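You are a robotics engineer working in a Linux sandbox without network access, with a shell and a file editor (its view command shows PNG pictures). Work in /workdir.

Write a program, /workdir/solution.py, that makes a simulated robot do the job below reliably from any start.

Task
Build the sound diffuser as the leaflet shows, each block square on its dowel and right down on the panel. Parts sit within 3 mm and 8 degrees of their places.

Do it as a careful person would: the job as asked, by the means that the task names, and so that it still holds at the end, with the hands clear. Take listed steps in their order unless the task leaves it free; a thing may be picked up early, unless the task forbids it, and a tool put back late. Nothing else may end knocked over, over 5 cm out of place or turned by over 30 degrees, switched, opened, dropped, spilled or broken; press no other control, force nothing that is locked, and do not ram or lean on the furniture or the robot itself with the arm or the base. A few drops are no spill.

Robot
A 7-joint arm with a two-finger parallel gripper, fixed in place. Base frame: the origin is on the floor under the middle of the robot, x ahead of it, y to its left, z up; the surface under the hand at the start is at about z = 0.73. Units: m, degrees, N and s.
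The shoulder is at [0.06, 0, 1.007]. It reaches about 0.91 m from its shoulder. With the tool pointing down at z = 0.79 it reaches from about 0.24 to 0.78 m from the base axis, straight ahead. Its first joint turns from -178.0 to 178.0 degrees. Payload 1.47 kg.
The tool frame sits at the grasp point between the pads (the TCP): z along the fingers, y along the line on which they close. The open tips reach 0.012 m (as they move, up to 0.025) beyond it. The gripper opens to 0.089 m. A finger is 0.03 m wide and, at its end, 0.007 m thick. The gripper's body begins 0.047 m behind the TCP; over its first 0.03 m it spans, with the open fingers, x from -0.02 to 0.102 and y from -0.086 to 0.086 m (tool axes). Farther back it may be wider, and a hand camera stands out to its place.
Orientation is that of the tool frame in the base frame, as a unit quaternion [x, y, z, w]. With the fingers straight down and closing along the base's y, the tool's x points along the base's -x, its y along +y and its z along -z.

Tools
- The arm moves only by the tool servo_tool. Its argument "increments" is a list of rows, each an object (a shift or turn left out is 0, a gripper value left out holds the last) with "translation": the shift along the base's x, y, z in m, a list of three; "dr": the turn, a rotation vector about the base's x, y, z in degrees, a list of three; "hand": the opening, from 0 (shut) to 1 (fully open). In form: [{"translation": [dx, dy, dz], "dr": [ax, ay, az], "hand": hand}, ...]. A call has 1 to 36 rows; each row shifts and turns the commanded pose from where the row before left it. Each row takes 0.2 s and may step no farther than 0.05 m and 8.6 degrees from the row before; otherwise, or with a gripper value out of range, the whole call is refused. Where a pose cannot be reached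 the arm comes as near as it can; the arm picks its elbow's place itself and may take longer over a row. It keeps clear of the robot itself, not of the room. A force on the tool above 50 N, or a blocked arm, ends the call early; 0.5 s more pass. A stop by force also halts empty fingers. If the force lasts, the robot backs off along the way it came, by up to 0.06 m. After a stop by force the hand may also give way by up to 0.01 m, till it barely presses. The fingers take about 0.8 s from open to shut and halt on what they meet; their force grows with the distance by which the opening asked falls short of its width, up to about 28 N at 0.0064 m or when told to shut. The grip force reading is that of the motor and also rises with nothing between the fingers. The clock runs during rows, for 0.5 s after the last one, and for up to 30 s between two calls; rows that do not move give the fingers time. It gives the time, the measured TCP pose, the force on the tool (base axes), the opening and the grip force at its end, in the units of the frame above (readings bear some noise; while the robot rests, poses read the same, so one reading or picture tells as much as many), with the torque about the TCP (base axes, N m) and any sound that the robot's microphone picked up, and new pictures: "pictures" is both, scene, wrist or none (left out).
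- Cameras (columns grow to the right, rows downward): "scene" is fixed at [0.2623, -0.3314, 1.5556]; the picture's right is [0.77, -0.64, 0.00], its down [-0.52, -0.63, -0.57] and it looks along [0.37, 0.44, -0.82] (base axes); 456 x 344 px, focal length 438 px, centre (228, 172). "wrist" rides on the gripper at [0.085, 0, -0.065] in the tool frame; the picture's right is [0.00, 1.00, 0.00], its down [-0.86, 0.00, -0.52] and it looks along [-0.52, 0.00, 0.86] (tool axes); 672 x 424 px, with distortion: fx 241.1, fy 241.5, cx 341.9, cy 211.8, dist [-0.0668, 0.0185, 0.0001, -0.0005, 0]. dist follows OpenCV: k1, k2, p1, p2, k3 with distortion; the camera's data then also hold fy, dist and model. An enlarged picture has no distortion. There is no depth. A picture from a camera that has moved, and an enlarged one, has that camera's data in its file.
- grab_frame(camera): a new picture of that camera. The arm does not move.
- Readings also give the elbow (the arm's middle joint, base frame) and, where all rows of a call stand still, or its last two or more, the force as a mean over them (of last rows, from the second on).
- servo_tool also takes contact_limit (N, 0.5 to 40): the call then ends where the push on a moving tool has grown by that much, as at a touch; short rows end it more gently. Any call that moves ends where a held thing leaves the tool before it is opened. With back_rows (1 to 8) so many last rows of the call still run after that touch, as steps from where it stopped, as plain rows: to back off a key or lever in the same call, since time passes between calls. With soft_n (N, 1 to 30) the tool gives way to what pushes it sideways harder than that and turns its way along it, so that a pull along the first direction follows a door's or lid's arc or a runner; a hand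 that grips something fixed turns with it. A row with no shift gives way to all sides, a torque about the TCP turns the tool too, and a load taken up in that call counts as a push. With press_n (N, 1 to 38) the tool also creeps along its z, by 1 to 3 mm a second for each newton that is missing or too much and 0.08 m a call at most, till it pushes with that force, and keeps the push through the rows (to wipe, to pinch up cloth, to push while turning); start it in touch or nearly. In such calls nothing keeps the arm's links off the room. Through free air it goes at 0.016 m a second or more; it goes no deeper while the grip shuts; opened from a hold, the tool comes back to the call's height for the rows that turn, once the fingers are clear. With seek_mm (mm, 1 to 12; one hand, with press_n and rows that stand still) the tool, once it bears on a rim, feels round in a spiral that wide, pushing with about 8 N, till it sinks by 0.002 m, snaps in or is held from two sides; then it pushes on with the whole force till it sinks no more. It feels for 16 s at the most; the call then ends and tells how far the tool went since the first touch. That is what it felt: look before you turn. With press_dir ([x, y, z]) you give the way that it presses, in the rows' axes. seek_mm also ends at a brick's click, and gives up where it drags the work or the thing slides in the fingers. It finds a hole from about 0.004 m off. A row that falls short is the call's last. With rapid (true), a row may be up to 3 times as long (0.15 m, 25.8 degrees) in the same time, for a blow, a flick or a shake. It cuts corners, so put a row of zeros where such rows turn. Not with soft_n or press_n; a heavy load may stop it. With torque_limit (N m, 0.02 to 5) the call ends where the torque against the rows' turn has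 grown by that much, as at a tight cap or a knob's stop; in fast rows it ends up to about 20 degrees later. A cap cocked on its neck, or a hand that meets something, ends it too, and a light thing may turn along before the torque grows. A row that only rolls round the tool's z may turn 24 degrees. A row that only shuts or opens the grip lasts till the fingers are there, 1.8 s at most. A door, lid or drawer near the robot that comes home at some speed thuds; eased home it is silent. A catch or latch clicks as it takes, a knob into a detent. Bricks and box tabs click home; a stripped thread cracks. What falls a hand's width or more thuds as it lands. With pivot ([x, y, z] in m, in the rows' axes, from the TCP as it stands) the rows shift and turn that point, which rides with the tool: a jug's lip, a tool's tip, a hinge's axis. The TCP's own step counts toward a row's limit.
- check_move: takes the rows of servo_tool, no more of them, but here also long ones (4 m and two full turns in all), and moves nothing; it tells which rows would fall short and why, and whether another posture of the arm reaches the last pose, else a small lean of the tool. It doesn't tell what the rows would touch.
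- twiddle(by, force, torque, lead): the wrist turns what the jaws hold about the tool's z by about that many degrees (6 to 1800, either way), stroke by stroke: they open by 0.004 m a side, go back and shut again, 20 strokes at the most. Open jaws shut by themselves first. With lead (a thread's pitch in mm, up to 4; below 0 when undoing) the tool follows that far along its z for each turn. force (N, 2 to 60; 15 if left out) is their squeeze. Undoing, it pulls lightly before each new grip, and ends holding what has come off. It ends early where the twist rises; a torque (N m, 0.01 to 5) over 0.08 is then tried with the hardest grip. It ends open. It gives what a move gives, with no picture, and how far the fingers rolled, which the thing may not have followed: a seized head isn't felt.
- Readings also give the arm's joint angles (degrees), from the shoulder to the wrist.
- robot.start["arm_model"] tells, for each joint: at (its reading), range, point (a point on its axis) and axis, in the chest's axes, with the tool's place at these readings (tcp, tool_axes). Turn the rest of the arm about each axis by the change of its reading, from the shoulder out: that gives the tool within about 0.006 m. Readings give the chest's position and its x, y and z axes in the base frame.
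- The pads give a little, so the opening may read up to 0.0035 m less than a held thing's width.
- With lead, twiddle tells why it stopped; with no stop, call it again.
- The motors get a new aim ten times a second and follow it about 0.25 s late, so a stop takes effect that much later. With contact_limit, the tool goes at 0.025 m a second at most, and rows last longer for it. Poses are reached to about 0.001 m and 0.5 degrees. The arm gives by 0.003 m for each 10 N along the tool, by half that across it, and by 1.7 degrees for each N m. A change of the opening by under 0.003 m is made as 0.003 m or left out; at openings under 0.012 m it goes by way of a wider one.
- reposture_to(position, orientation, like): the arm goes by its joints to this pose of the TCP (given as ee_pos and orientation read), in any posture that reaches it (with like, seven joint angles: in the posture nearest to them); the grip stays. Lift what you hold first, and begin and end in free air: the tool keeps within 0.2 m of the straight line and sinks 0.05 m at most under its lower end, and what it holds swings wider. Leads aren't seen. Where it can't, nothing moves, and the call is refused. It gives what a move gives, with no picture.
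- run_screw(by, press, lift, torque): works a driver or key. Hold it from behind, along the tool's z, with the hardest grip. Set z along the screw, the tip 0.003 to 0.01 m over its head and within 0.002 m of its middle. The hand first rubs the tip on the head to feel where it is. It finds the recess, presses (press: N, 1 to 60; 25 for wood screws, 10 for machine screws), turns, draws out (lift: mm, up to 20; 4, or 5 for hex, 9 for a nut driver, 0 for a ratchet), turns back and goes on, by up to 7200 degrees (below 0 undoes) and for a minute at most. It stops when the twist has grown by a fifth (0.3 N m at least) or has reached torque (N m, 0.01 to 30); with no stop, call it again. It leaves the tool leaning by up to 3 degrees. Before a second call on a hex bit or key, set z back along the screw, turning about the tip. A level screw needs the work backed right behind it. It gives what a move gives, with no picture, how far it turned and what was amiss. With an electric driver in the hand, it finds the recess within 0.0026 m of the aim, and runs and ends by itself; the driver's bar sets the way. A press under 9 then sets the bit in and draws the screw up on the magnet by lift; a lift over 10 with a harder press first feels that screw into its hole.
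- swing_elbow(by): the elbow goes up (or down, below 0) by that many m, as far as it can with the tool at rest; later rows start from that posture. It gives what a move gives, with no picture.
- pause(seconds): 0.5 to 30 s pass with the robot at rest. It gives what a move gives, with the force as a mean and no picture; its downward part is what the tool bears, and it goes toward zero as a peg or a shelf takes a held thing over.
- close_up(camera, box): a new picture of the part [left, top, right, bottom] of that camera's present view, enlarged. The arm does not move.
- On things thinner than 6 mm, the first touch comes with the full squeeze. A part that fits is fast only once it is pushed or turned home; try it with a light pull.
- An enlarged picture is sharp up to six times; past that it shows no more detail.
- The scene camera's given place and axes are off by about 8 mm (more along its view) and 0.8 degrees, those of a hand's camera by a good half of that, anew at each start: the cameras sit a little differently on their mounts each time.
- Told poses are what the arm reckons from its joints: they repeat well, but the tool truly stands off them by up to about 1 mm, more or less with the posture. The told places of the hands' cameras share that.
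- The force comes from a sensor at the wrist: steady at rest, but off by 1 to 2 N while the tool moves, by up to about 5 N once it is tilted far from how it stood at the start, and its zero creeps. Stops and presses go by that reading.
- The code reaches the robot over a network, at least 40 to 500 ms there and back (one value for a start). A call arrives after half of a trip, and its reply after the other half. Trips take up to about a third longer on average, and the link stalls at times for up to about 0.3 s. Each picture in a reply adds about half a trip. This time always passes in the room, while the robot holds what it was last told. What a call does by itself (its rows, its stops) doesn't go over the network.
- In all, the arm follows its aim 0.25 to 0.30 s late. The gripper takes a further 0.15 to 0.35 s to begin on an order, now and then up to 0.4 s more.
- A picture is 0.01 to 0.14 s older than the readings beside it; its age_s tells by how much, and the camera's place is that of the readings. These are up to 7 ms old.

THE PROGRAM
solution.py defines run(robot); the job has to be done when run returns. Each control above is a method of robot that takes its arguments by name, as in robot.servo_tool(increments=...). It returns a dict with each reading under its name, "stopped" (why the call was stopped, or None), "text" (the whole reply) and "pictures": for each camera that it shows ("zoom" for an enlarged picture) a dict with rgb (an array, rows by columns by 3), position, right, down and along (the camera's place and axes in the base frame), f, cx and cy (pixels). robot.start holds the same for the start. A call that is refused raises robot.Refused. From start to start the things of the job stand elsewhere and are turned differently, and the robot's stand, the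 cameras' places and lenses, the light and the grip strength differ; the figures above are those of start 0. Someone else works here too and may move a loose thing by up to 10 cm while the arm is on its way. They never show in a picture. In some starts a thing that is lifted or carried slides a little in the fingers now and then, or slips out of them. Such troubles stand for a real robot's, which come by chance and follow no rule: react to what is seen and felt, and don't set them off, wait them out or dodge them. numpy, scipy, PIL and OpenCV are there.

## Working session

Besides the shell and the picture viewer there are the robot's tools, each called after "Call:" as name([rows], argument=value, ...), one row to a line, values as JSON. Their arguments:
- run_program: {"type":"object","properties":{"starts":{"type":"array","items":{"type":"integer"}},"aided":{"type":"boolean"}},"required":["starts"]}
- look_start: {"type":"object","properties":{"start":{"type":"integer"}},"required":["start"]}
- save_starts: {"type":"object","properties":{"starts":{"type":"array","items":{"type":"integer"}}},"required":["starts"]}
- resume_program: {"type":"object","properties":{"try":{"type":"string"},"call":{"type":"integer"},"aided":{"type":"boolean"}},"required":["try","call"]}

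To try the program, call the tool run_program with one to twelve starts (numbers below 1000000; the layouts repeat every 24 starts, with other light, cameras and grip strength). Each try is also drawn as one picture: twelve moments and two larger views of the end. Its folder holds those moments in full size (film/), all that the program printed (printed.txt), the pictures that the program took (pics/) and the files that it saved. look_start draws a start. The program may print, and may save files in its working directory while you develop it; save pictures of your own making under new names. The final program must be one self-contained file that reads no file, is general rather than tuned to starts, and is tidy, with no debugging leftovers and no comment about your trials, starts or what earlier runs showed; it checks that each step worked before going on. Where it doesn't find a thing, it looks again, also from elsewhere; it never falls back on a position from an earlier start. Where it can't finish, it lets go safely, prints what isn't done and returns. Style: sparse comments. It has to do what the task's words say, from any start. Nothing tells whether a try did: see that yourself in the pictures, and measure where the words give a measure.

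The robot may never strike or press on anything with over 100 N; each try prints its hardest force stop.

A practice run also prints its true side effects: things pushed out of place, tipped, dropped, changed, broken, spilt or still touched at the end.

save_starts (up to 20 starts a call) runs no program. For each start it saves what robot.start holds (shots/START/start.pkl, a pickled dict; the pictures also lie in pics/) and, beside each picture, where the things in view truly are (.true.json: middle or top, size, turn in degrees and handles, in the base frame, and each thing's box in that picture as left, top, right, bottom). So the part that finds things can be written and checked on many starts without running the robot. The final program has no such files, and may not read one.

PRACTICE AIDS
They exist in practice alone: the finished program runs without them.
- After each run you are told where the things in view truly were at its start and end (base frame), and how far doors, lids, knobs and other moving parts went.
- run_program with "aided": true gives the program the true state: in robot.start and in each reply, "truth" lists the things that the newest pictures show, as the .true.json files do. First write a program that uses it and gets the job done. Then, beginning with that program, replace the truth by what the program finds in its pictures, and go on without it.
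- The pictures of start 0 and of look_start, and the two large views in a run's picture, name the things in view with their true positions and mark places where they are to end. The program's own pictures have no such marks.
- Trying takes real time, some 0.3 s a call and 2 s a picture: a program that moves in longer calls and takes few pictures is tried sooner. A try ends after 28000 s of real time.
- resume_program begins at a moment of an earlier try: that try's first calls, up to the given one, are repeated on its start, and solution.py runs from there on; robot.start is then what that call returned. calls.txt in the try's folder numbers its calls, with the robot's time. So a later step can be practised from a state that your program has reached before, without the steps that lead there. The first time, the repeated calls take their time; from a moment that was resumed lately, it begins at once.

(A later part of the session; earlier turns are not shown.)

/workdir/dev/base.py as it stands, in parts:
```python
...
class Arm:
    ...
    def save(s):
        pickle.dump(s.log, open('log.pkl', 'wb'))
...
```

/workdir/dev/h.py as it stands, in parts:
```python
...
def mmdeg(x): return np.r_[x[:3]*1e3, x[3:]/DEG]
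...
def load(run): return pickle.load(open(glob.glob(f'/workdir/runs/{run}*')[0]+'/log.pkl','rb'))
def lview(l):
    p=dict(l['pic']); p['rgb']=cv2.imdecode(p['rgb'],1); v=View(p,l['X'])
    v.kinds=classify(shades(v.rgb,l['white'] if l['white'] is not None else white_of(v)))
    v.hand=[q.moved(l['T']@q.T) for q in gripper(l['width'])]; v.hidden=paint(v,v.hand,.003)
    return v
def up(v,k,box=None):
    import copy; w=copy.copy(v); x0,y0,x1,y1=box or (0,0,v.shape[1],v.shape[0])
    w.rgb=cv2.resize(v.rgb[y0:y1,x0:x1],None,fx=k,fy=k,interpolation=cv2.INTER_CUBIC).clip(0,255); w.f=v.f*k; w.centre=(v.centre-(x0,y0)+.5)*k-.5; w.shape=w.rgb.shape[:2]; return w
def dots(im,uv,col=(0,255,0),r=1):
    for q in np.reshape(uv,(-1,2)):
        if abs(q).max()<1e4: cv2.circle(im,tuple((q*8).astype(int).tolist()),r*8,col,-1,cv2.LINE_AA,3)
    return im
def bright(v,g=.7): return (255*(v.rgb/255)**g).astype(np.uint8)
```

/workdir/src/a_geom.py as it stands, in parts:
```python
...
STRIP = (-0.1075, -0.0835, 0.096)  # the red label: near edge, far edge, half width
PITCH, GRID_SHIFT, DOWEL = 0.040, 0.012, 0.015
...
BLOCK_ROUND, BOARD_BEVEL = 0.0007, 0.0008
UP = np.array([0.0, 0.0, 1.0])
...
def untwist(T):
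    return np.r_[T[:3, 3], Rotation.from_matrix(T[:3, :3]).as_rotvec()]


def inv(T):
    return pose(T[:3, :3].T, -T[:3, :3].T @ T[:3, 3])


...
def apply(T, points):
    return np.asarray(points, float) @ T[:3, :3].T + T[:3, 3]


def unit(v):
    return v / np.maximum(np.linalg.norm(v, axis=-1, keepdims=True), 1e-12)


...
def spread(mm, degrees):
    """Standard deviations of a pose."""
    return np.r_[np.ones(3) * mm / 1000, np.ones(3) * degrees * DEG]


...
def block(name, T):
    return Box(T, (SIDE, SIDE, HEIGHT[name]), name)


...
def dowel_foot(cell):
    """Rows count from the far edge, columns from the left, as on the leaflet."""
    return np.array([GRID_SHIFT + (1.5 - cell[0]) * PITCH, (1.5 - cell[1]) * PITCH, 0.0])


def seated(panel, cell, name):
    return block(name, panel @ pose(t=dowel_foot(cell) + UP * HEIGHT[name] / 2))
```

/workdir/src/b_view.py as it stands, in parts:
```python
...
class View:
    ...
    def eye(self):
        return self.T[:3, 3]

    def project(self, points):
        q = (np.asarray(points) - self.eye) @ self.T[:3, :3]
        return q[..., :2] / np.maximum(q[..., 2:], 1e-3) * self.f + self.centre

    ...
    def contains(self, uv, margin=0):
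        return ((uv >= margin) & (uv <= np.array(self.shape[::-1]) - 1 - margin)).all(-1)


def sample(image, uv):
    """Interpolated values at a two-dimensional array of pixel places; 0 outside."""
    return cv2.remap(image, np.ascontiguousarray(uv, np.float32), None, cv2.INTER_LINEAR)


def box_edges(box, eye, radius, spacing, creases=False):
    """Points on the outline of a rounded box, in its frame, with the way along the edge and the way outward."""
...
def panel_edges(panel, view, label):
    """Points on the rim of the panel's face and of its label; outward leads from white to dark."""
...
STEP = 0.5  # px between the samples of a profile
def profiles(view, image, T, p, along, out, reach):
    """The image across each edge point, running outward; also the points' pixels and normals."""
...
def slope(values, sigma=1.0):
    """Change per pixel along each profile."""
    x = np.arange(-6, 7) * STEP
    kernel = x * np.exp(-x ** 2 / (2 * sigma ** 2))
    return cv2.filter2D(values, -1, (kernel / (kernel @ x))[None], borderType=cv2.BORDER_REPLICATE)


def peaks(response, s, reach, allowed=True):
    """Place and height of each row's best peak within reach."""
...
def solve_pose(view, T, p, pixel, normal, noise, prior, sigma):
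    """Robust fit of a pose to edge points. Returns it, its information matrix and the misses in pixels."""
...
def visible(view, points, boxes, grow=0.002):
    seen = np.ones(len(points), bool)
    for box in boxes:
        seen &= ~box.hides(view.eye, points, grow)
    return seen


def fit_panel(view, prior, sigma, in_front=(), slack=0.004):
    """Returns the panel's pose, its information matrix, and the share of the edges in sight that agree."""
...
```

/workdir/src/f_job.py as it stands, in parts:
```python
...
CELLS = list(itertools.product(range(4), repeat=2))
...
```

```bash
cd /workdir; grep -E "TOL|SETB|hold change|panel change" runs/015_start25/out.txt | tail -n +7 | cut -c1-420
```

```text
    hold change [ 0.24 -0.08  0.54  0.1  -0.88  0.11] share 1.0
    panel change [-0.01 -0.33  0.51  0.06  0.08 -0.05] share 0.98
TOL cream A (1.2, 0) before [ 1.02  0.53 17.83] [-0.3 -0.2 -0.1] [ 0.02 -0.05  0.01]
TOL   touch [ 1.12  0.33 14.73] True [ 1.15  0.09 14.74]
TOL      [ 0.82  0.33 14.23] F [-1.  0.  2.] M [20. 70.  0.] at [-18.91  10.2 ]
TOL      [ 0.72  0.53 13.93] F [-1.6  0.   1.4] M [20. 70.  0.] at [-11.86  14.48]
TOL      [ 0.62  0.53 13.73] F [-2.1 -0.2  3.5] M [ 10. 100.   0.] at [-9.06  5.01]
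    hold change [-0.17  0.35  0.    0.01 -0.21  0.02] share 0.926829268292683
    panel change [0.21 0.35 0.55 0.06 0.08 0.01] share 0.98
TOL cream A (-1.8, 0) before [-1.94  0.03 18.1 ] [-0.2 -0.2 -0.2] [ 0.02 -0.04  0.01]
TOL   touch [-1.14  0.33  9.  ] True [-1.8  0.   9. ]
TOL      [-1.04  0.23  9.  ] F [-0.1 -0.2  0. ] M [ 20. -40.   0.] at [434.2  268.39]
TOL      [-1.04  0.03  8.1 ] F [-0.1 -0.1  0. ] M [ 10. -10.  10.] at [134.2 134.2]
TOL      [-1.14  0.23  7.1 ] F [ 0.  -0.1  0.1] M [10.  0.  0.] at [ -0.83 133.9 ]
    hold change [ 0.06 -0.18  0.19  0.02 -0.    0.  ] share 0.927710843373494
    panel change [-0.21 -0.14  0.69  0.06  0.08 -0.02] share 0.99
TOL cream A (0, 1.5) before [ 0.63  1.88 18.55] [-0.3 -0.3 -0.3] [ 0.04 -0.05  0.01]
TOL   touch [ 1.23  1.68 14.85] True [ 0.11  1.56 14.86]
TOL      [ 1.33  1.68 14.75] F [0.1 0.  2.9] M [-20.   0.   0.] at [-2.06 -7.01]
TOL      [ 1.33  1.68 14.75] F [0.1 0.  2.9] M [-20.  10.  10.] at [-5.51 -7.01]
TOL      [ 1.53  1.78 14.75] F [-0.6 -0.2  4.5] M [-20.  20.  10.] at [-0.8  -3.05]
    hold change [-0.08  0.24 -0.11  0.01 -0.28  0.  ] share 0.9512195121951219
    panel change [-0.11 -0.06  0.74  0.06  0.08  0.04] share 0.98
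TOL cream A (0, -1.5) before [ 0.27 -1.14 18.38] [-0.1 -0.5 -0.1] [ 0.07 -0.03  0.01]
TOL   touch [ 0.37 -0.44 13.68] True [ 0.02 -1.46 13.69]
TOL      [ 0.07 -0.94 13.68] F [0.7 2.7 2.7] M [ 60. -40.   0.] at [  5.22 -12.26]
TOL      [ 0.27 -0.64 13.38] F [-1.5  2.5  4.7] M [70. 60. 10.] at [-2.55 -3.62]
TOL      [-0.13 -0.74 10.88] F [0.2 2.9 0.7] M [ 70. -20.   0.] at [ 18.21 -41.72]
    hold change [ 0.04  0.14 -0.13  0.    0.3  -0.01] share 0.975609756097561
    panel change [ 0.2  -0.63  0.39  0.05  0.07 -0.13] share 0.98
TOL cream A (2.5, 0) before [ 2.91 -0.11 18.01] [-0.4 -0.3 -0.2] [ 0.05 -0.07  0.01]
TOL   touch [ 2.91  0.19 15.01] True [ 2.57 -0.02 15.01]
TOL      [ 2.91  0.19 14.91] F [ 0.  -0.1  2.9] M [ 0.  0. 10.] at [-0.86  0.61]
TOL      [ 2.91  0.19 14.91] F [ 0.1 -0.2  2.9] M [10. 20.  0.] at [-8.94  5.24]
TOL      [ 3.11  0.29 14.91] F [-0.4 -0.2  4.5] M [-10.  40.   0.] at [-6.71 -1.27]
    hold change [-0.06 -0.13  0.09  0.   -0.04 -0.02] share 0.926829268292683
    panel change [0.01 0.18 0.61 0.06 0.07 0.02] share 0.99
TOL cream A (-2, 2.5) before [-1.98  1.88 18.18] [-0.2 -0.3  0. ] [ 0.05 -0.04  0.  ]
TOL   touch [-1.38  2.38 14.98] True [-2.    2.37 14.98]
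TOL      [-1.28  2.48 14.88] F [0.1 0.  2.8] M [-20. -20.   0.] at [ 5.25 -7.38]
TOL      [-1.28  2.48 14.88] F [ 0.  -0.2  2.7] M [  0. -30.   0.] at [10.44  2.29]
TOL      [-1.48  2.38 14.88] F [0.4 0.6 3.9] M [-10. -20.  10.] at [ 0.89 -8.12]
    hold change [-0.06 -0.04  0.25 -0.   -0.15 -0.02] share 0.975609756097561
    panel change [-0.18 -0.03  0.64  0.06  0.08 -0.01] share 0.99
TOL cream B (1.0, 0) before [ 0.67  0.17 17.9 ] [-0.2 -0.1  0. ] [ 0.03 -0.04  0.  ]
TOL   touch [ 0.67  0.27 14.2 ] True [ 0.96  0.03 14.2 ]
TOL     soft [-0.53  0.07  0.1 ] [-0.09  0.44 -0.24] [0.1, -0.2, 4.4] None .01]
    hold change [ 0.16  0.15 -0.16 -0.   -0.11 -0.01] share 0.9878048780487805
    panel change [-1.37 -0.02  0.6   0.06  0.09  0.12] share 1.0
TOL cream B (0, -1.5) before [-1.5  -1.28 16.19] [-0.3 -0.3  0.1] [ 0.04 -0.06  0.  ]
TOL   touch [-0.7  -0.88 13.89] True [-0.23 -1.47 13.91]
TOL     soft [-0.4  -0.48  0.49] [-0.11 -0.13 -0.11] [0.1, 0.2, 4.8] None .01]
    hold change [-0.09 -0.26 -0.21  0.    0.24 -0.02] share 0.9634146341463414
    panel change [-1.53 -0.89  0.48  0.05  0.08  0.06] share 0.99
TOL cream B (2.5, 0) before [ 1.88  0.06 15.7 ] [-0.3 -0.2  0. ] [ 0.04 -0.06  0.01]
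TOL   touch [ 2.08  0.06 14.6 ] True [ 2.39 -0.01 14.6 ]
TOL     soft [ 2.38  0.26 14.6 ] [-0.1  -0.15  0.08] [-0.5, -0.4, 5.8] None .0]
    hold change [ 0.22  0.1   0.15  0.02 -0.09  0.02] share 0.975609756097561
    panel change [0.36 0.1  0.69 0.06 0.06 0.06] share 0.98
TOL cream A (-0.5, 0) before [-1.17 -0.07 14.83] [-0.1 -0.2  0. ] [ 0.03 -0.03  0.01]
TOL   touch [-0.77 -0.27  7.73] True [-0.5  -0.    7.73]
TOL      [-0.77 -0.17  8.03] F [ 0.3 -0.1  0.2] M [ 10. -10. -10.] at [-2.04 66.89]
TOL      [-0.97  0.13  7.33] F [2.6 0.4 0.1] M [  50. -100.    0.] at [111.85 363.27]
TOL      [-1.07 -0.57  6.53] F [2.5 0.5 0.8] M [ 40. -80.   0.] at [-7.62 28.43]
    hold change [-0.66  0.19  0.18  0.07 -0.25  0.08] share 0.971830985915493
    panel change [-1.87 -0.02  0.39  0.01  0.01  0.14] share 1.0
TOL brown A (1.2, 0) before [ 0.84 -0.08 17.61] [-0.1 -0.1 -0.1] [ 0.01 -0.02  0.01]
TOL   touch [ 0.84  0.12 14.81] True [ 1.14 -0.01 14.81]
TOL      [ 0.84  0.12 14.81] F [ 0.  -0.2  2.8] M [ 40.   0. -10.] at [-0.55 19.97]
TOL      [ 0.84  0.12 14.81] F [-0.1 -0.1  2.8] M [ 20. -10. -10.] at [6.02 9.83]
TOL      [ 0.94  0.12 14.81] F [-0.5 -0.2  4.2] M [ 30.  40. -10.] at [-0.09 10.83]
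    hold change [ 0.16 -0.07  0.01 -0.08  0.08  0.01] share 0.9577464788732394
    panel change [ 0.19 -0.15  0.28  0.01  0.   -0.  ] share 1.0
TOL brown A (-1.8, 0) before [-1.63 -0.46 18.31] [-0.2 -0.1 -0.3] [ 0.01 -0.03 -0.01]
TOL   touch [-1.63 -0.26  8.51] False [-1.8  0.   8. ]
    hold change [ 0.05  0.2  -0.22  0.02 -0.02  0.02] share 0.971830985915493
    panel change [-0.35  0.01  0.41  0.01  0.01 -0.09] share 1.0
TOL brown A (0, 1.5) before [ 0.06  1.83 18.18] [-0.2 -0.2 -0.3] [ 0.02 -0.03  0.  ]
TOL   touch [ 0.16  1.53 13.68] True [ 0.01  1.55 13.68]
TOL      [-0.04  1.43 13.58] F [-0.3 -0.3  3.1] M [-50.  40.   0.] at [-5.48 -8.24]
TOL      [-0.34  1.13 11.58] F [-0.1 -0.5  0. ] M [-90.  30.   0.] at [-215.94 -479.7 ]
TOL      [-0.34  1.03 11.58] F [-0.2 -0.2  0.3] M [-40.  30.   0.] at [-44.68 -77.54]
    hold change [-0.12 -0.11  0.11  0.01  0.    0.01] share 0.9929577464788732
    panel change [0.32 0.01 0.37 0.01 0.01 0.01] share 1.0
TOL brown A (0, -1.5) before [-0.08 -1.41 18.33] [-0.3 -0.2 -0.4] [ 0.02 -0.04 -0.01]
TOL   touch [ 0.12 -1.61 14.73] True [-0.01 -1.5  14.73]
TOL      [ 0.12 -1.61 14.73] F [0.  0.2 3.2] M [-50.  10.   0.] at [ -3.89 -21.18]
TOL      [ 0.12 -1.51 14.73] F [0.1 0.2 3.3] M [-40.   0.  10.] at [ -3.31 -17.52]
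TOL      [ 0.22 -1.51 14.73] F [-0.4  0.2  4.7] M [-50.  30.  10.] at [ -0.   -14.52]
    hold change [ 0.13  0.04  0.11 -0.02  0.   -0.01] share 0.9788732394366197
    panel change [-0.03  0.06  0.36  0.01 -0.   -0.01] share 1.0
TOL brown A (2.5, 0) before [ 2.1  -0.   18.03] [-0.2  0.  -0.3] [-0.01 -0.04  0.01]
TOL   touch [ 2.2  -0.1  14.73] True [ 2.43 -0.   14.73]
TOL      [ 2.2  -0.1  14.73] F [0.1 0.  3.1] M [-20.  30. -10.] at [-13.27  -6.62]
TOL      [ 2.2  -0.1  14.73] F [0.2 0.  3.2] M [-10.  50. -10.] at [-21.76  -3.29]
TOL      [ 2.3  -0.1  14.73] F [-0.3 -0.1  4.6] M [-10.  80. -10.] at [-12.65  -0.52]
    hold change [ 0.07  0.12 -0.07  0.03  0.    0.  ] share 0.971830985915493
    panel change [-0.22  0.05  0.63  0.01  0.02  0.02] share 0.99
TOL brown A (-2, 2.5) before [-1.95  2.12 17.82] [ 0.1  0.  -0.3] [0.   0.01 0.  ]
TOL   touch [-1.65  1.72 13.72] True [-1.99  2.45 13.73]
TOL      [-2.05  2.02 13.62] F [ 1.7 -1.3  3.2] M [-140. -160.  -10.] at [ 4.3 -9.8]
TOL      [-2.05  2.02 13.62] F [ 1.7 -1.4  3.2] M [-130. -150.  -10.] at [ 1.18 -4.06]
TOL      [-1.75  1.82 13.42] F [ 0.9 -1.3  4.6] M [-130.  -90.  -10.] at [ 2.19 -4.69]
    hold change [-0.23 -0.16  0.03 -0.06 -0.05 -0.05] share 0.9436619718309859
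    panel change [-0.03  0.06  0.36  0.01 -0.   -0.02] share 1.0
TOL brown B (1.0, 0) before [ 0.76 -0.03 17.79] [ 0.   0.  -0.3] [ 0.    0.   -0.01]
TOL   touch [ 1.06  0.07 14.79] True [ 0.96 -0.   14.79]
TOL     soft [ 1.26  0.07 14.69] [ 0.04 -0.23 -0.26] [0.6, -0.3, 5.3] None  0.0]
    hold change [ 0.53  0.19 -0.16  0.01 -0.01 -0.02] share 0.9647887323943662
    panel change [ 0.35  0.17  0.28  0.01  0.   -0.  ] share 1.0
TOL brown B (0, -1.5) before [-0.37 -1.11 14.62] [ 0.1  0.  -0.2] [-0.01  0.01 -0.01]
TOL   touch [-0.27 -1.21 14.52] True [-0.08 -1.43 14.52]
TOL     soft [-0.17 -1.51 14.42] [ 0.26 -0.45  0.34] [0.6, -0.2, 5.1] None 0.01]
    hold change [-0.24  0.01  0.1   0.03 -0.1   0.02] share 0.9577464788732394
    panel change [-0.22  0.07  0.43  0.01  0.01  0.01] share 0.99
TOL brown B (2.5, 0) before [ 1.81 -0.31 14.78] [ 0.  -0.2 -0.3] [ 0.02 -0.01  0.  ]
TOL   touch [ 1.91 -0.31 14.58] True [ 2.38 -0.05 14.59]
TOL     soft [ 2.41 -0.61 14.48] [ 0.19 -0.23 -0.13] [0.0, -0.7, 5.2] None .01]
    hold change [-0.07 -0.01 -0.01 -0.01  0.03 -0.04] share 0.9577464788732394
    panel change [-0.24 -0.17  0.5   0.01 -0.   -0.01] share 0.91
TOL brown A (-0.5, 0) before [-1.17 -0.04 15.18] [ 0.2 -0.1 -0.2] [0.   0.02 0.  ]
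TOL   touch [-0.77  0.36  6.08] False [-0.5  0.   8. ]
```

```bash
cd /workdir; cat dev/mont.py; cat > /tmp/a.py <<'E'
exec(open('/workdir/dev/h.py').read())
ims=[]
L=load('014_start3'); idx=[k for k,l in enumerate(L) if l['tag']=='measure_panel']
print([(k,len(L[k]['placed'])) for k in idx])
L25=load('014_start25')
for l in (L25[14],L[idx[5]],L[idx[13]],L[78]):
    v=lview(l); ims.append(bright(v))
from PIL import Image
Image.fromarray(np.vstack([np.hstack(ims[:2]),np.hstack(ims[2:])])).save('/workdir/pics/a.png')
E
python3 /tmp/a.py
```

```text
import sys
from PIL import Image
def mont(ims, cols, out, scale=1):
    ims=[Image.open(i) if isinstance(i,str) else (Image.fromarray(i) if not isinstance(i,Image.Image) else i) for i in ims]
    if scale!=1: ims=[i.resize((int(i.width*scale),int(i.height*scale)),Image.LANCZOS) for i in ims]
    w=max(i.width for i in ims); h=max(i.height for i in ims)
    W=Image.new('RGB',(w*cols,h*((len(ims)+cols-1)//cols)))
    for k,i in enumerate(ims): W.paste(i,((k%cols)*w,(k//cols)*h))
    W.save(out)
if __name__=='__main__':
    mont(sys.argv[3:],int(sys.argv[1]),'/workdir/pics/a.png',float(sys.argv[2]))
[(14, 0), (16, 0), (20, 1), (24, 2), (28, 3), (32, 4), (36, 5), (40, 6), (42, 6), (44, 6), (48, 7), (52, 8), (54, 8), (56, 8), (60, 9), (62, 9), (64, 9), (66, 9), (70, 10), (74, 11), (78, 12), (80, 12), (82, 12), (84, 12), (86, 12), (88, 12), (90, 12), (92, 12), (94, 12), (96, 12)]
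```

View /workdir/pics/a.png

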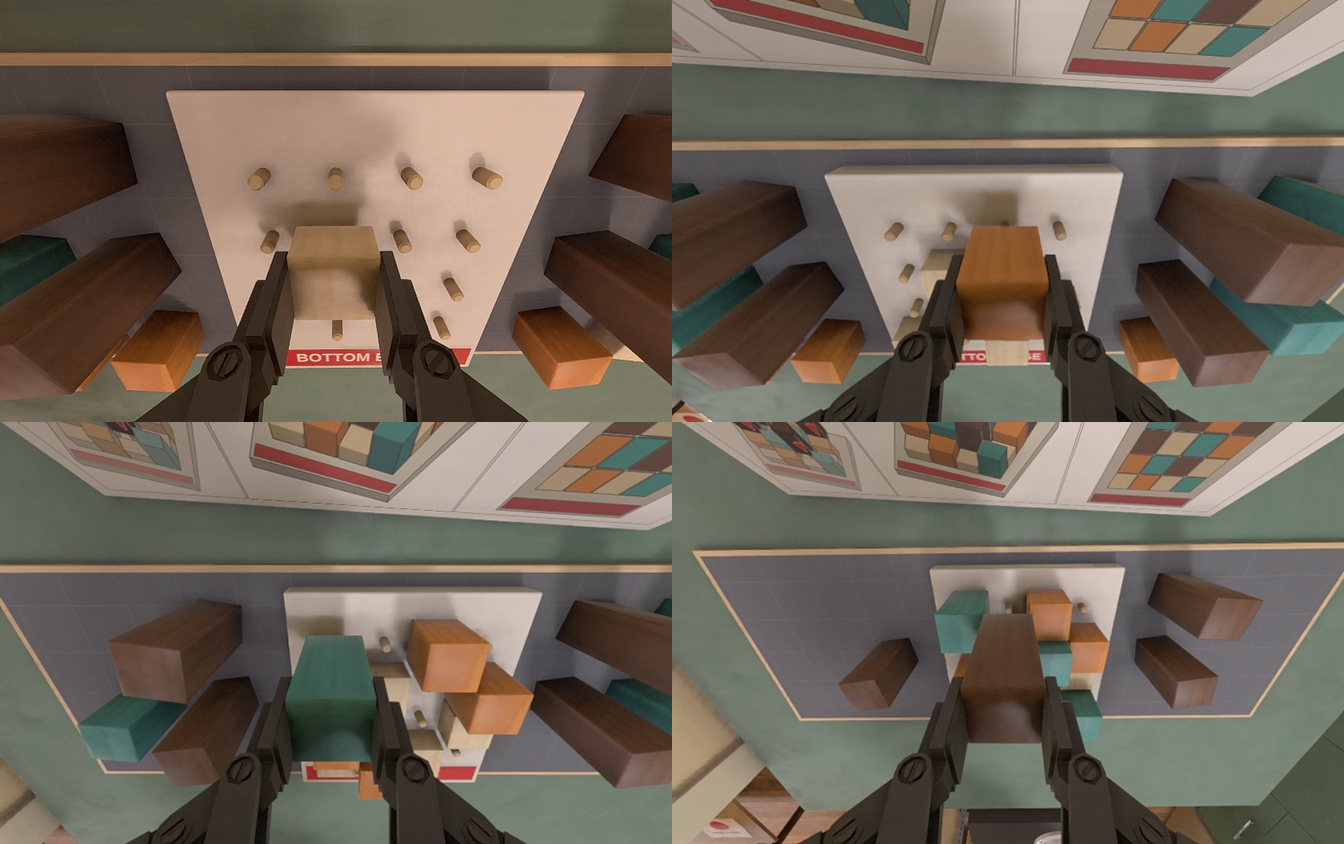

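```bash
cd /workdir; cat > /tmp/a.py <<'E'
exec(open('/workdir/dev/h.py').read())
L=load('015_start25')
idx=[k for k,l in enumerate(L) if l['tag']=='measure_panel']
ims=[]
for k in (idx[1],idx[11]):
    l=L[k]; v=lview(l)
    held=block(l['held'][0],l['T']@l['held'][1])
    infront=v.hand+[block(*b) for b in l['loose']]+[held]+[seated(l['panel'],c,l['plan'][c]) for c in l['placed']]
    T,info,share=fit_panel(v,l['panel'],spread(np.array([3,3,1]),np.array([.1,.1,2])),infront)
    print(mmdeg(untwist(T)),share,mmdeg(np.sqrt(np.diag(np.linalg.inv(info+1e-3*np.eye(6))))))
    c=v.project(apply(held.T,[0.019,0,-held.size[2]/2])).astype(int)
    w=up(v,4,(c[0]-165,max(0,c[1]-150),c[0]+165,max(0,c[1]-150)+170))
    im=bright(w,.9)
    a=np.linspace(0,2*np.pi,14)[:-1]
    for cell in CELLS:
        ring=np.c_[.004*np.cos(a),.004*np.sin(a),0*a]+dowel_foot(cell)
        for z in (0,DOWEL): dots(im,w.project(apply(T,ring+UP*z)),(0,255,0) if z else (0,0,255))
    p,al,o,cr=box_edges(held,w.eye,BLOCK_ROUND,.004,True); dots(im,w.project(apply(held.T,p)),(255,0,0))
    p=panel_edges(T,v,True)[0]; dots(im,w.project(apply(T,p)),(255,0,255))
    ims.append(im)
from PIL import Image
Image.fromarray(np.vstack(ims)).save('/workdir/pics/a.png')
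E
python3 /tmp/a.py
```

```text
[635.44 -27.74 761.73   0.06   0.08  -1.87] 0.9808917197452229 [0.04 0.29 0.06 0.18 0.05 0.03]
[630.89 -29.25 761.46   0.01   0.    -1.6 ] 1.0 [0.34 0.61 1.74 1.33 0.24 0.24]
```

View /workdir/pics/a.png

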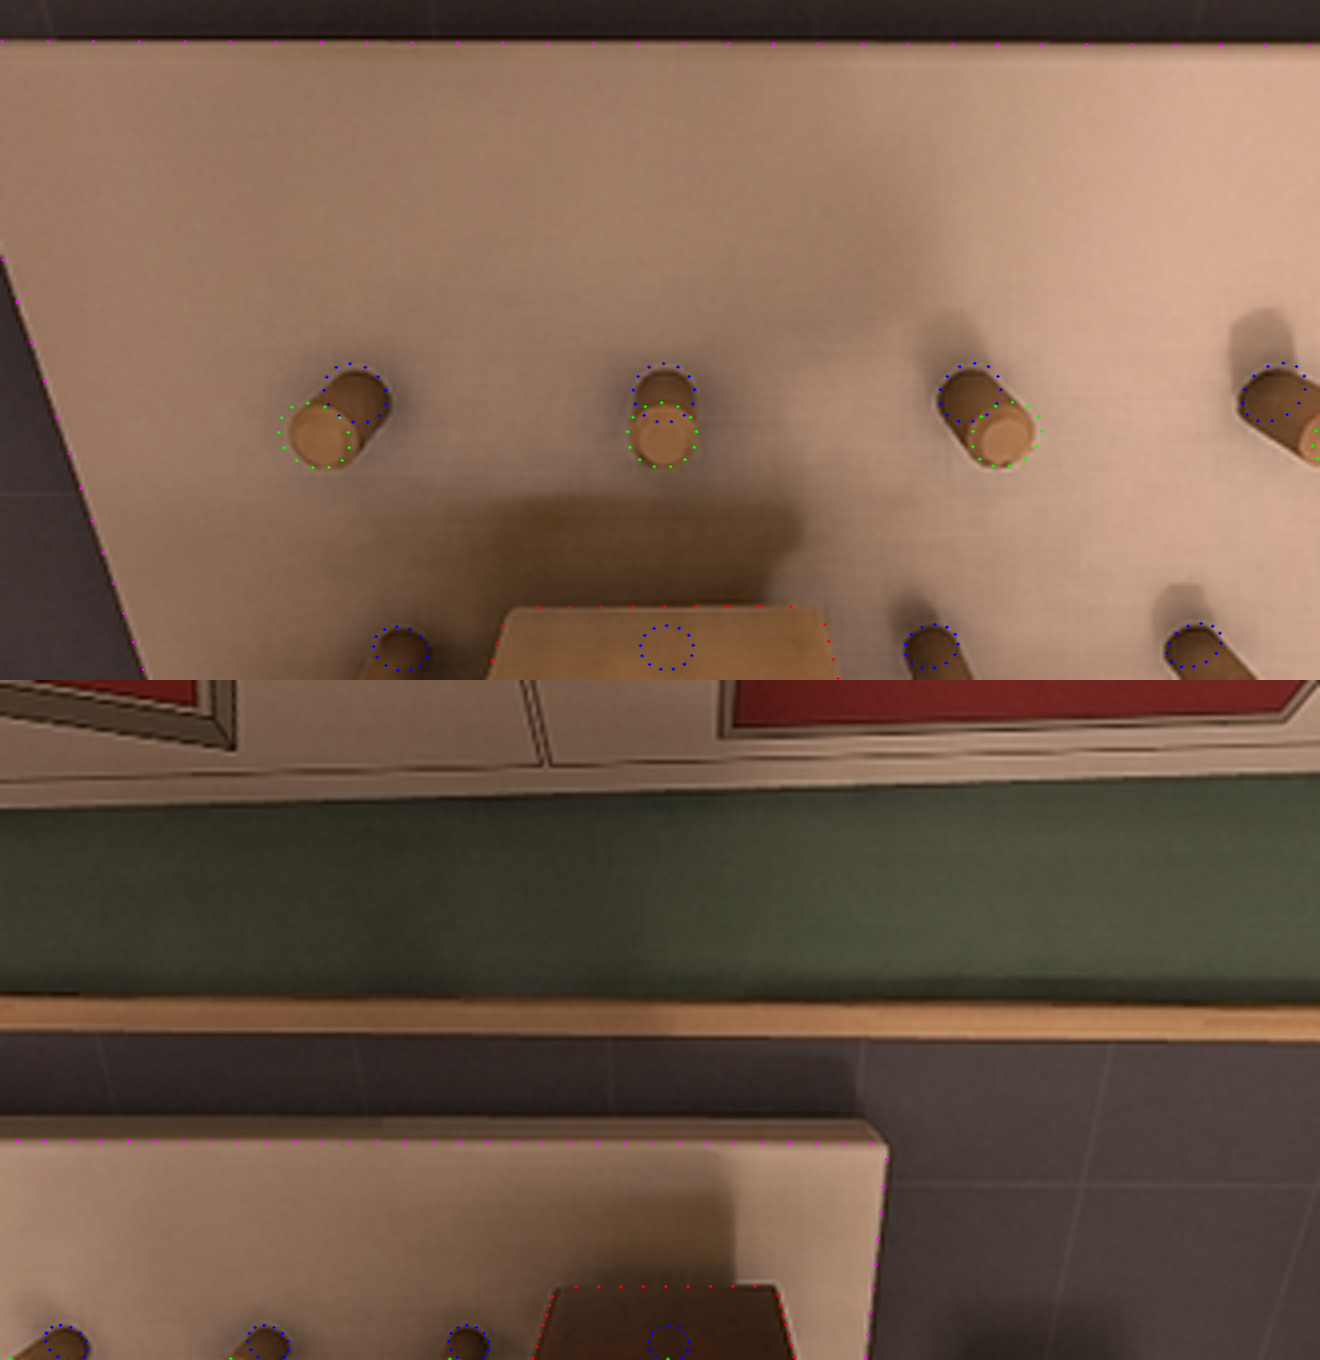

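```bash
cd /workdir; cat > dev/dw.py <<'E'
exec(open('/workdir/dev/h.py').read())
def dowel_edges(panel, view, cells, R=.00375, ch=.0008):
    eye=apply(inv(panel),view.eye); parts=[]
    for cell in cells:
        foot=dowel_foot(cell); a=np.arctan2(*(eye-foot)[1::-1])
        for ang,z,kind in [(np.radians([-60,-30,0,30,60]),0,0),(np.radians([120,150,180,210,240]),DOWEL-ch,1),(np.radians([90,90,90,-90,-90,-90]),np.array([.003,.007,.011]*2),2)]:
            n=np.c_[np.cos(a+ang),np.sin(a+ang),0*ang]
            along=np.cross(UP,n) if kind<2 else np.tile(UP,(len(n),1))
            parts.append((foot+n*R+np.c_[0*ang,0*ang,z+0*ang],along,-n,np.full(len(n),kind)))
    return [np.concatenate(p) for p in zip(*parts)]
def prof1(view,image,T,p,along,out,reach):
    uv = view.project(apply(T, p))
    tangent = unit(view.project(apply(T, p + along * 1e-4)) - uv)
    normal = np.c_[tangent[:, 1], -tangent[:, 0]]
    normal *= np.sign(((view.project(apply(T, p + out * 1e-4)) - uv) * normal).sum(1, keepdims=True))
    s = np.arange(-round((reach + 3) / STEP), round((reach + 3) / STEP) + 1) * STEP
    line = uv[:, None] + normal[:, None] * s[:, None]
    values = np.mean([sample(image, line + tangent[:, None] * k) for k in (-1, 0, 1)], 0)
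    return values, s, uv, normal, view.contains(line[:, 0], 3) & view.contains(line[:, -1], 3)
def fit_dowels(view,T,cells,infront,sigma,R=.00375,gam=1.):
    image=(view.rgb[...,2]/255)**gam; prior=T
    for reach in (3.5,2.5,2):
        p,along,out,kind=dowel_edges(T,view,cells,R)
        values,s,uv,normal,ok=prof1(view,image,T,p,along,out,reach)
        ok&=visible(view,apply(T,p),infront)
        off,h=peaks(-slope(values),s,reach); good=ok&(h>.04*values.max(1))
        px=uv+normal*off[:,None]
        T,info,miss=solve_pose(view,T,p[good],px[good],normal[good],np.full(good.sum(),.5),prior,sigma)
    sc=view.f/np.linalg.norm(apply(T,p[good])-view.eye,axis=1)/1e3
    return T,[np.median((miss/sc)[kind[good]==k]) for k in range(3)],good.sum(),np.median(abs(miss))
if __name__=='__main__':
  for run in ('014_start0','014_start3','015_start25'):
    L=load(run); P=[l['panel'] for l in L if l['panel'] is not None][0]; X=L[-1]['X']
    n=0
    for k,l in enumerate(L):
        if l['tag'] not in('calibrate','measure_panel') or len(l['placed'])>5: continue
        l['X']=X; v=lview(l); n+=1
        if n>14: break
        infront=v.hand+[block(*b) for b in l['loose']]+([block(l['held'][0],l['T']@l['held'][1])] if l['held'] else [])+[seated(l['panel'],c,l['plan'][c]) for c in l['placed']]
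        T,info,share=fit_panel(v,P if l['panel'] is None else l['panel'],spread(np.array([3,3,3]),np.array([.1,.1,2])),infront)
        D,m,ng,med=fit_dowels(v,T,[c for c in CELLS if c not in l['placed']],infront,spread(np.array([3,3,3]),np.array([.1,.1,2])))
        print(run,k,l['tag'],'rim',mmdeg(untwist(T)),'dowels-rim',mmdeg(untwist(inv(T)@D)),np.array(m),ng,round(med,2))
E
python3 dev/dw.py
```

```text
014_start0 1 calibrate rim [673.22  80.26 760.65   0.    -0.02  -0.31] dowels-rim [ 0.01  0.05 -2.68 -0.01 -0.    0.  ] [0.4  0.3  0.58] 254 0.53
014_start0 2 calibrate rim [673.26  80.27 761.19   0.    -0.01  -0.29] dowels-rim [ 0.17 -0.15 -2.14 -0.01  0.    0.02] [0.27 0.27 0.65] 256 0.35
014_start0 3 calibrate rim [673.52  80.17 761.29   0.02  -0.02  -0.33] dowels-rim [-0.5  -0.06 -1.98 -0.01 -0.18 -0.  ] [0.26 0.26 0.4 ] 256 0.38
014_start0 4 calibrate rim [673.21  80.23 761.11  -0.    -0.    -0.32] dowels-rim [ 0.09  0.07 -1.61 -0.02  0.02 -0.  ] [0.39 0.3  0.63] 255 0.42
014_start0 5 calibrate rim [672.97  80.54 761.18   0.02   0.07  -0.32] dowels-rim [ 0.71 -0.   -1.62  0.01  0.15  0.02] [0.26 0.21 0.5 ] 256 0.38
014_start0 6 calibrate rim [673.06  80.12 761.2   -0.    -0.06  -0.31] dowels-rim [ 0.01 -0.06 -1.52 -0.01  0.02  0.03] [0.35 0.25 0.5 ] 256 0.42
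014_start0 14 measure_panel rim [672.99  79.9  761.68   0.01  -0.01  -0.39] dowels-rim [-0.78 -0.26 -1.39  0.   -0.09  0.06] [0.13 0.17 0.32] 124 0.26
014_start0 16 measure_panel rim [673.03  79.86 761.75   0.01  -0.    -0.4 ] dowels-rim [-0.82 -0.31 -1.47  0.01 -0.1   0.09] [0.14 0.19 0.33] 124 0.29
014_start0 18 measure_panel rim [673.14  80.1  761.61   0.01  -0.03  -0.35] dowels-rim [-0.79 -0.24 -1.34  0.02 -0.08  0.01] [0.16 0.17 0.33] 124 0.28
014_start0 20 measure_panel rim [673.07  79.9  761.81   0.01   0.    -0.34] dowels-rim [-0.76 -0.25 -1.42 -0.   -0.09  0.05] [0.13 0.21 0.33] 125 0.24
014_start0 22 measure_panel rim [672.72  80.18 761.76   0.01  -0.04  -0.31] dowels-rim [-0.71 -0.23 -1.39  0.02 -0.09  0.01] [0.13 0.17 0.33] 121 0.28
014_start0 24 measure_panel rim [673.03  79.95 761.82   0.01  -0.01  -0.34] dowels-rim [-0.65 -0.22 -1.34 -0.   -0.1   0.04] [0.13 0.19 0.34] 125 0.26
014_start0 26 measure_panel rim [673.06  79.9  761.79   0.01  -0.01  -0.36] dowels-rim [-0.7  -0.22 -1.31  0.01 -0.09  0.05] [0.13 0.2  0.31] 125 0.24
014_start0 28 measure_panel rim [670.67  80.12 761.97   0.01  -0.01  -0.13] dowels-rim [-0.77 -0.28 -1.41  0.   -0.08  0.06] [0.13 0.22 0.32] 124 0.24
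014_start3 1 calibrate rim [619.27  85.35 762.15   0.07  -0.01  -1.65] dowels-rim [ 0.12 -0.15 -2.63  0.02  0.01 -0.  ] [0.35 0.27 0.58] 253 0.51
014_start3 2 calibrate rim [619.9   84.93 763.     0.09  -0.02  -1.64] dowels-rim [ 0.08 -0.36 -1.83  0.02 -0.01  0.03] [0.21 0.19 0.6 ] 256 0.33
014_start3 3 calibrate rim [619.92  85.27 763.34   0.04  -0.03  -1.64] dowels-rim [-0.46 -0.12 -1.84  0.01 -0.14  0.02] [0.19 0.22 0.4 ] 256 0.3
014_start3 4 calibrate rim [619.9   84.63 762.64   0.03   0.02  -1.74] dowels-rim [ 0.24  0.01 -1.64  0.01  0.03  0.01] [0.28 0.22 0.63] 256 0.39
014_start3 5 calibrate rim [620.72  82.88 762.44   0.07   0.03  -1.86] dowels-rim [ 0.72 -0.13 -1.69  0.04  0.12 -0.01] [0.16 0.17 0.47] 256 0.29
014_start3 6 calibrate rim [619.74  84.82 762.61   0.09  -0.04  -1.74] dowels-rim [ 0.11 -0.16 -1.49  0.03  0.02  0.04] [0.24 0.21 0.51] 256 0.36
014_start3 14 measure_panel rim [619.5   86.12 763.59   0.03  -0.05  -1.66] dowels-rim [-0.46 -0.38 -1.27  0.02 -0.06  0.06] [0.08 0.1  0.22] 144 0.21
014_start3 16 measure_panel rim [619.3   86.03 763.8    0.03  -0.03  -1.67] dowels-rim [-0.33 -0.38 -1.24  0.01 -0.08  0.08] [0.08 0.1  0.24] 147 0.23
014_start3 20 measure_panel rim [621.32  85.63 763.95   0.04  -0.06  -1.65] dowels-rim [-0.58  0.32 -1.17 -0.06 -0.09 -0.01] [0.12 0.08 0.3 ] 173 0.31
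014_start3 24 measure_panel rim [619.55  84.78 763.6    0.02  -0.02  -1.68] dowels-rim [-0.46 -0.77 -1.43  0.04 -0.04  0.06] [0.18 0.15 0.29] 181 0.31
014_start3 28 measure_panel rim [620.62  85.14 763.47   0.04  -0.04  -1.68] dowels-rim [-0.26  0.06 -1.48  0.08 -0.05  0.01] [0.19 0.21 0.34] 161 0.38
014_start3 32 measure_panel rim [620.23  86.89 763.61   0.    -0.03  -1.59] dowels-rim [-0.93  0.03 -1.34 -0.    0.01  0.02] [0.01 0.02 0.2 ] 64 0.12
014_start3 36 measure_panel rim [620.85  86.5  764.06   0.    -0.03  -1.6 ] dowels-rim [-0.71  0.44 -1.7   0.   -0.05 -0.03] [0.09 0.05 0.31] 84 0.25
015_start25 1 calibrate rim [635.27 -27.65 760.73   0.03   0.    -1.84] dowels-rim [ 0.18  0.06 -2.46 -0.    0.04  0.  ] [0.37 0.28 0.58] 256 0.55
015_start25 2 calibrate rim [635.2  -27.77 761.16   0.02  -0.01  -1.82] dowels-rim [ 0.17 -0.04 -1.72 -0.01  0.03  0.  ] [0.28 0.23 0.61] 256 0.34
015_start25 3 calibrate rim [635.19 -27.8  761.32  -0.     0.03  -1.83] dowels-rim [-0.28  0.02 -1.8   0.01 -0.13 -0.  ] [0.27 0.25 0.46] 256 0.36
015_start25 4 calibrate rim [635.22 -27.69 761.16   0.01  -0.    -1.83] dowels-rim [ 0.24  0.13 -1.45  0.    0.03 -0.02] [0.39 0.29 0.69] 255 0.42
015_start25 5 calibrate rim [635.03 -27.74 761.34  -0.     0.01  -1.84] dowels-rim [ 0.72  0.06 -1.79 -0.01  0.18  0.01] [0.24 0.22 0.48] 253 0.37
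015_start25 6 calibrate rim [635.61 -27.7  761.31   0.02  -0.03  -1.82] dowels-rim [-0.1   0.02 -1.58 -0.02  0.04 -0.01] [0.33 0.24 0.53] 256 0.39
015_start25 13 measure_panel rim [635.22 -28.08 761.69   0.06   0.08  -1.89] dowels-rim [-0.91 -0.2  -1.12 -0.03 -0.08  0.08] [0.15 0.16 0.3 ] 129 0.37
015_start25 15 measure_panel rim [635.44 -27.74 761.73   0.06   0.08  -1.87] dowels-rim [-1.   -0.23 -1.12 -0.02 -0.06  0.07] [0.17 0.22 0.32] 122 0.39
015_start25 17 measure_panel rim [635.23 -27.87 761.87   0.06   0.08  -1.89] dowels-rim [-0.91 -0.16 -1.08 -0.02 -0.09  0.07] [0.16 0.19 0.31] 127 0.39
015_start25 19 measure_panel rim [635.12 -27.93 761.92   0.06   0.08  -1.85] dowels-rim [-0.95 -0.18 -1.07 -0.01 -0.08  0.07] [0.17 0.18 0.32] 124 0.38
015_start25 21 measure_panel rim [635.3  -28.56 761.57   0.05   0.07  -1.99] dowels-rim [-0.98 -0.18 -1.08 -0.01 -0.07  0.04] [0.14 0.14 0.31] 122 0.36
015_start25 23 measure_panel rim [635.32 -28.37 761.79   0.06   0.07  -1.97] dowels-rim [-0.93 -0.12 -1.01  0.01 -0.05  0.01] [0.11 0.14 0.29] 115 0.33
015_start25 25 measure_panel rim [635.14 -28.4  761.82   0.07   0.08  -1.98] dowels-rim [-0.9  -0.15 -1.05 -0.03 -0.08  0.06] [0.16 0.19 0.31] 134 0.36
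015_start25 27 measure_panel rim [633.77 -28.38 761.78   0.06   0.09  -1.86] dowels-rim [-0.97 -0.21 -1.08 -0.02 -0.07  0.08] [0.15 0.2  0.3 ] 122 0.38
```

```bash
cd /workdir; cat > dev/dw2.py <<'E'
__name__='x'; exec(open('/workdir/dev/dw.py').read())
rows=[]
for run in ('014_start0','014_start3','015_start25'):
    L=load(run); P=[l['panel'] for l in L if l['panel'] is not None][0]; X=L[-1]['X']
    n=0
    for k,l in enumerate(L):
        if l['tag'] not in('calibrate','measure_panel') or len(l['placed'])>3: continue
        n+=1
        if n>8 and run!='014_start3': break
        l['X']=X; v=lview(l)
        infront=v.hand+[block(*b) for b in l['loose']]+([block(l['held'][0],l['T']@l['held'][1])] if l['held'] else [])+[seated(l['panel'],c,l['plan'][c]) for c in l['placed']]
        T,info,share=fit_panel(v,P if l['panel'] is None else l['panel'],spread(np.array([3,3,3]),np.array([.1,.1,2])),infront)
        for _ in range(2): T,m,ng,med=fit_dowels(v,T,[c for c in CELLS if c not in l['placed']],infront,spread(np.array([3,3,3]),np.array([.1,.1,2])),R=.004,gam=1.8)
        print(run,k,mmdeg(untwist(T)),np.array(m),round(v.f))
        eye=apply(inv(T),v.eye); image=(v.rgb[...,1:].mean(2)/255)**1.8
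        E=[('far',0,.112,1),('near',0,-.112,-1),('left',1,.1,1),('right',1,-.1,-1),('lab_n',0,STRIP[0],1),('lab_f',0,STRIP[1],-1)]
        for name,ax,c,sg in E:
            t=np.linspace(-.09,.09,40); p=np.zeros((40,3)); p[:,ax]=c; p[:,1-ax]=t
            al=np.zeros((40,3)); al[:,1-ax]=1; out=np.zeros((40,3)); out[:,ax]=sg
            values,s,uv,normal,ok=profiles(v,image,T,p,al,out,3); ok&=visible(v,apply(T,p),infront)
            off,h=peaks(-slope(values),s,3); ok&=h>.06*values.max(1)
            if ok.sum()<8: continue
            per=((v.project(apply(T,p+out*1e-4))-uv)*normal).sum(1)*10
            ang=np.degrees(np.arctan2((eye[ax]-c)*sg,eye[2]))
            rows.append((name,ang,np.median((off/per)[ok]),np.median(per[ok]),np.std((off/per)[ok])))
for r in sorted(rows,key=lambda r:(r[0][:3]=='lab' and r[0] or '',r[1])): print('%6s ang %5.0f  out mm %5.2f  px/mm %4.1f sd %.2f'%r)
E
python3 dev/dw2.py > /tmp/o.txt; head -28 /tmp/o.txt; tail -n +29 /tmp/o.txt | awk 'NR%2==0' 
```

```text
014_start0 1 [673.23  80.32 757.61  -0.    -0.02  -0.3 ] [0.11 0.09 0.33] 486
014_start0 2 [673.4   80.1  758.91  -0.01  -0.03  -0.28] [0.01 0.04 0.4 ] 246
014_start0 3 [672.91  80.1  759.04   0.04  -0.17  -0.31] [0.01 0.05 0.16] 312
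014_start0 4 [673.28  80.31 759.17  -0.02   0.02  -0.33] [0.08 0.1  0.4 ] 253
014_start0 5 [673.84  80.53 759.09   0.01   0.07  -0.3 ] [-0.   -0.    0.22] 366
014_start0 6 [673.07  80.06 759.43  -0.02  -0.06  -0.29] [0.04 0.02 0.25] 275
014_start0 14 [672.02  79.58 760.09  -0.03  -0.1   -0.28] [-0.04 -0.03  0.07] 227
014_start0 16 [672.07  79.52 760.14   0.    -0.11  -0.28] [-0.03 -0.04  0.09] 227
014_start3 1 [619.39  85.2  759.13   0.09   0.    -1.65] [0.09 0.08 0.37] 486
014_start3 2 [619.97  84.56 760.86   0.12  -0.06  -1.61] [0.03 0.03 0.39] 238
014_start3 3 [619.39  85.17 761.21   0.05  -0.13  -1.62] [0.01 0.03 0.18] 299
014_start3 4 [620.13  84.63 760.69   0.05   0.06  -1.72] [0.07 0.06 0.42] 241
014_start3 5 [621.54  82.73 760.36   0.14   0.03  -1.86] [-0.02  0.01  0.26] 347
014_start3 6 [619.84  84.66 760.84   0.15  -0.03  -1.7 ] [0.02 0.04 0.28] 258
014_start3 14 [618.93  85.76 762.18   0.06  -0.1   -1.61] [-0.09 -0.06  0.04] 227
014_start3 16 [618.88  85.66 762.42   0.06  -0.11  -1.6 ] [-0.08 -0.06  0.05] 227
014_start3 20 [620.65  86.12 762.5    0.05  -0.14  -1.69] [-0.06 -0.06  0.08] 227
014_start3 24 [619.22  84.1  762.28   0.08  -0.09  -1.65] [-0.04 -0.03  0.07] 227
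014_start3 28 [620.48  85.18 762.05   0.14  -0.13  -1.67] [-0.    0.    0.15] 227
015_start25 1 [635.45 -27.61 757.9    0.04   0.03  -1.83] [0.09 0.07 0.33] 483
015_start25 2 [635.37 -27.84 759.14   0.01   0.02  -1.82] [0.03 0.03 0.35] 234
015_start25 3 [634.83 -27.77 759.23   0.04  -0.07  -1.83] [0.01 0.04 0.21] 277
015_start25 4 [635.45 -27.58 759.36   0.02   0.01  -1.84] [0.1  0.09 0.44] 228
015_start25 5 [635.88 -27.7  759.16  -0.01   0.09  -1.84] [0.01 0.02 0.26] 328
015_start25 6 [635.52 -27.67 759.49  -0.01   0.    -1.82] [0.02 0.04 0.27] 233
015_start25 13 [634.17 -28.28 760.44  -0.02   0.04  -1.79] [-0.04 -0.03  0.05] 227
015_start25 15 [634.33 -27.94 760.54   0.01   0.06  -1.79] [-0.02 -0.03  0.05] 227
  near ang   -63  out mm  0.46  px/mm  0.6 sd 0.12
  near ang   -61  out mm  1.15  px/mm  0.6 sd 0.07
  near ang   -56  out mm  0.60  px/mm  0.7 sd 0.10
 right ang   -50  out mm  0.11  px/mm  1.3 sd 0.03
  near ang   -47  out mm  0.64  px/mm  0.9 sd 0.05
 right ang   -45  out mm  0.03  px/mm  1.3 sd 0.08
 right ang   -41  out mm  0.15  px/mm  1.2 sd 0.03
 right ang   -39  out mm  0.29  px/mm  1.2 sd 0.02
  near ang   -39  out mm  0.81  px/mm  0.8 sd 0.07
   far ang   -38  out mm  0.41  px/mm  1.2 sd 0.09
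   far ang   -36  out mm  0.06  px/mm  1.2 sd 0.05
   far ang   -36  out mm -0.00  px/mm  1.2 sd 0.05
  left ang   -34  out mm  0.69  px/mm  1.4 sd 0.04
  near ang   -30  out mm  0.36  px/mm  0.9 sd 1.37
 right ang   -28  out mm  0.48  px/mm  1.5 sd 0.02
  left ang   -26  out mm  0.51  px/mm  1.2 sd 0.04
  left ang   -26  out mm  0.62  px/mm  1.3 sd 0.06
  left ang   -24  out mm  0.65  px/mm  1.2 sd 0.07
  near ang   -24  out mm  0.73  px/mm  0.8 sd 1.58
 right ang   -24  out mm  0.46  px/mm  1.2 sd 0.04
  near ang   -24  out mm  0.71  px/mm  0.8 sd 0.06
   far ang   -23  out mm  0.27  px/mm  1.6 sd 0.05
 right ang   -23  out mm  0.53  px/mm  1.2 sd 0.03
 right ang   -23  out mm  0.22  px/mm  0.8 sd 0.07
   far ang   -23  out mm  0.21  px/mm  1.1 sd 0.03
 right ang   -23  out mm  0.46  px/mm  1.2 sd 0.03
  near ang   -23  out mm  0.83  px/mm  0.8 sd 0.08
  left ang   -22  out mm  0.58  px/mm  1.2 sd 0.05
 right ang   -22  out mm  0.45  px/mm  0.8 sd 0.08
 right ang   -22  out mm  0.41  px/mm  0.8 sd 0.08
  left ang   -21  out mm  0.61  px/mm  1.3 sd 0.09
  left ang   -21  out mm  0.39  px/mm  0.8 sd 0.09
 right ang   -21  out mm  0.56  px/mm  1.3 sd 0.04
 right ang   -21  out mm  0.52  px/mm  1.3 sd 0.08
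  left ang   -20  out mm  0.52  px/mm  1.3 sd 0.05
  left ang   -19  out mm  0.47  px/mm  1.1 sd 0.06
  near ang   -18  out mm  0.91  px/mm  1.1 sd 0.08
  left ang   -18  out mm  0.82  px/mm  1.7 sd 0.06
  near ang   -18  out mm  0.86  px/mm  1.2 sd 0.05
 right ang   -18  out mm  0.44  px/mm  1.1 sd 0.05
   far ang   -16  out mm  0.39  px/mm  1.7 sd 0.05
 right ang   -15  out mm  0.65  px/mm  1.3 sd 0.03
 right ang   -15  out mm  0.54  px/mm  1.3 sd 0.03
  left ang   -14  out mm  0.79  px/mm  1.3 sd 0.06
 right ang   -14  out mm  0.65  px/mm  1.3 sd 0.04
   far ang   -11  out mm  0.60  px/mm  2.0 sd 0.04
  near ang    -7  out mm  1.10  px/mm  1.4 sd 0.04
  near ang    -7  out mm  1.16  px/mm  1.4 sd 0.03
   far ang    -2  out mm  0.96  px/mm  1.7 sd 0.15
   far ang    -1  out mm  1.14  px/mm  2.5 sd 0.13
   far ang     3  out mm  0.69  px/mm  2.1 sd 0.15
 lab_f ang   -60  out mm  1.22  px/mm  0.7 sd 0.06
 lab_f ang   -57  out mm  1.42  px/mm  0.7 sd 0.07
 lab_f ang   -52  out mm  1.33  px/mm  0.8 sd 0.07
 lab_f ang   -51  out mm  1.26  px/mm  0.8 sd 0.06
 lab_f ang   -34  out mm  0.96  px/mm  0.9 sd 0.07
 lab_f ang   -33  out mm  0.95  px/mm  0.8 sd 0.08
 lab_f ang   -23  out mm  0.82  px/mm  1.0 sd 0.06
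 lab_f ang   -19  out mm  0.67  px/mm  0.8 sd 0.11
 lab_f ang   -19  out mm  0.82  px/mm  0.8 sd 0.15
 lab_f ang   -18  out mm  0.78  px/mm  0.8 sd 0.16
 lab_f ang   -14  out mm  0.69  px/mm  1.2 sd 0.07
 lab_f ang   -14  out mm  0.72  px/mm  1.2 sd 0.04
 lab_f ang    -0  out mm  0.66  px/mm  1.4 sd 0.05
 lab_n ang     5  out mm -0.87  px/mm  1.4 sd 0.06
 lab_n ang     6  out mm -0.82  px/mm  1.4 sd 0.05
 lab_n ang    18  out mm -0.87  px/mm  1.1 sd 0.04
 lab_n ang    22  out mm -1.01  px/mm  0.8 sd 0.08
 lab_n ang    23  out mm -0.94  px/mm  0.8 sd 0.10
 lab_n ang    23  out mm -0.85  px/mm  0.8 sd 0.11
 lab_n ang    27  out mm -0.97  px/mm  1.0 sd 0.10
 lab_n ang    29  out mm -0.99  px/mm  0.9 sd 0.05
 lab_n ang    38  out mm -1.29  px/mm  0.8 sd 0.06
 lab_n ang    46  out mm -1.38  px/mm  0.9 sd 0.05
 lab_n ang    56  out mm -1.16  px/mm  0.7 sd 0.12
 lab_n ang    60  out mm -1.22  px/mm  0.6 sd 0.08
 lab_n ang    62  out mm -0.97  px/mm  0.6 sd 0.07
```

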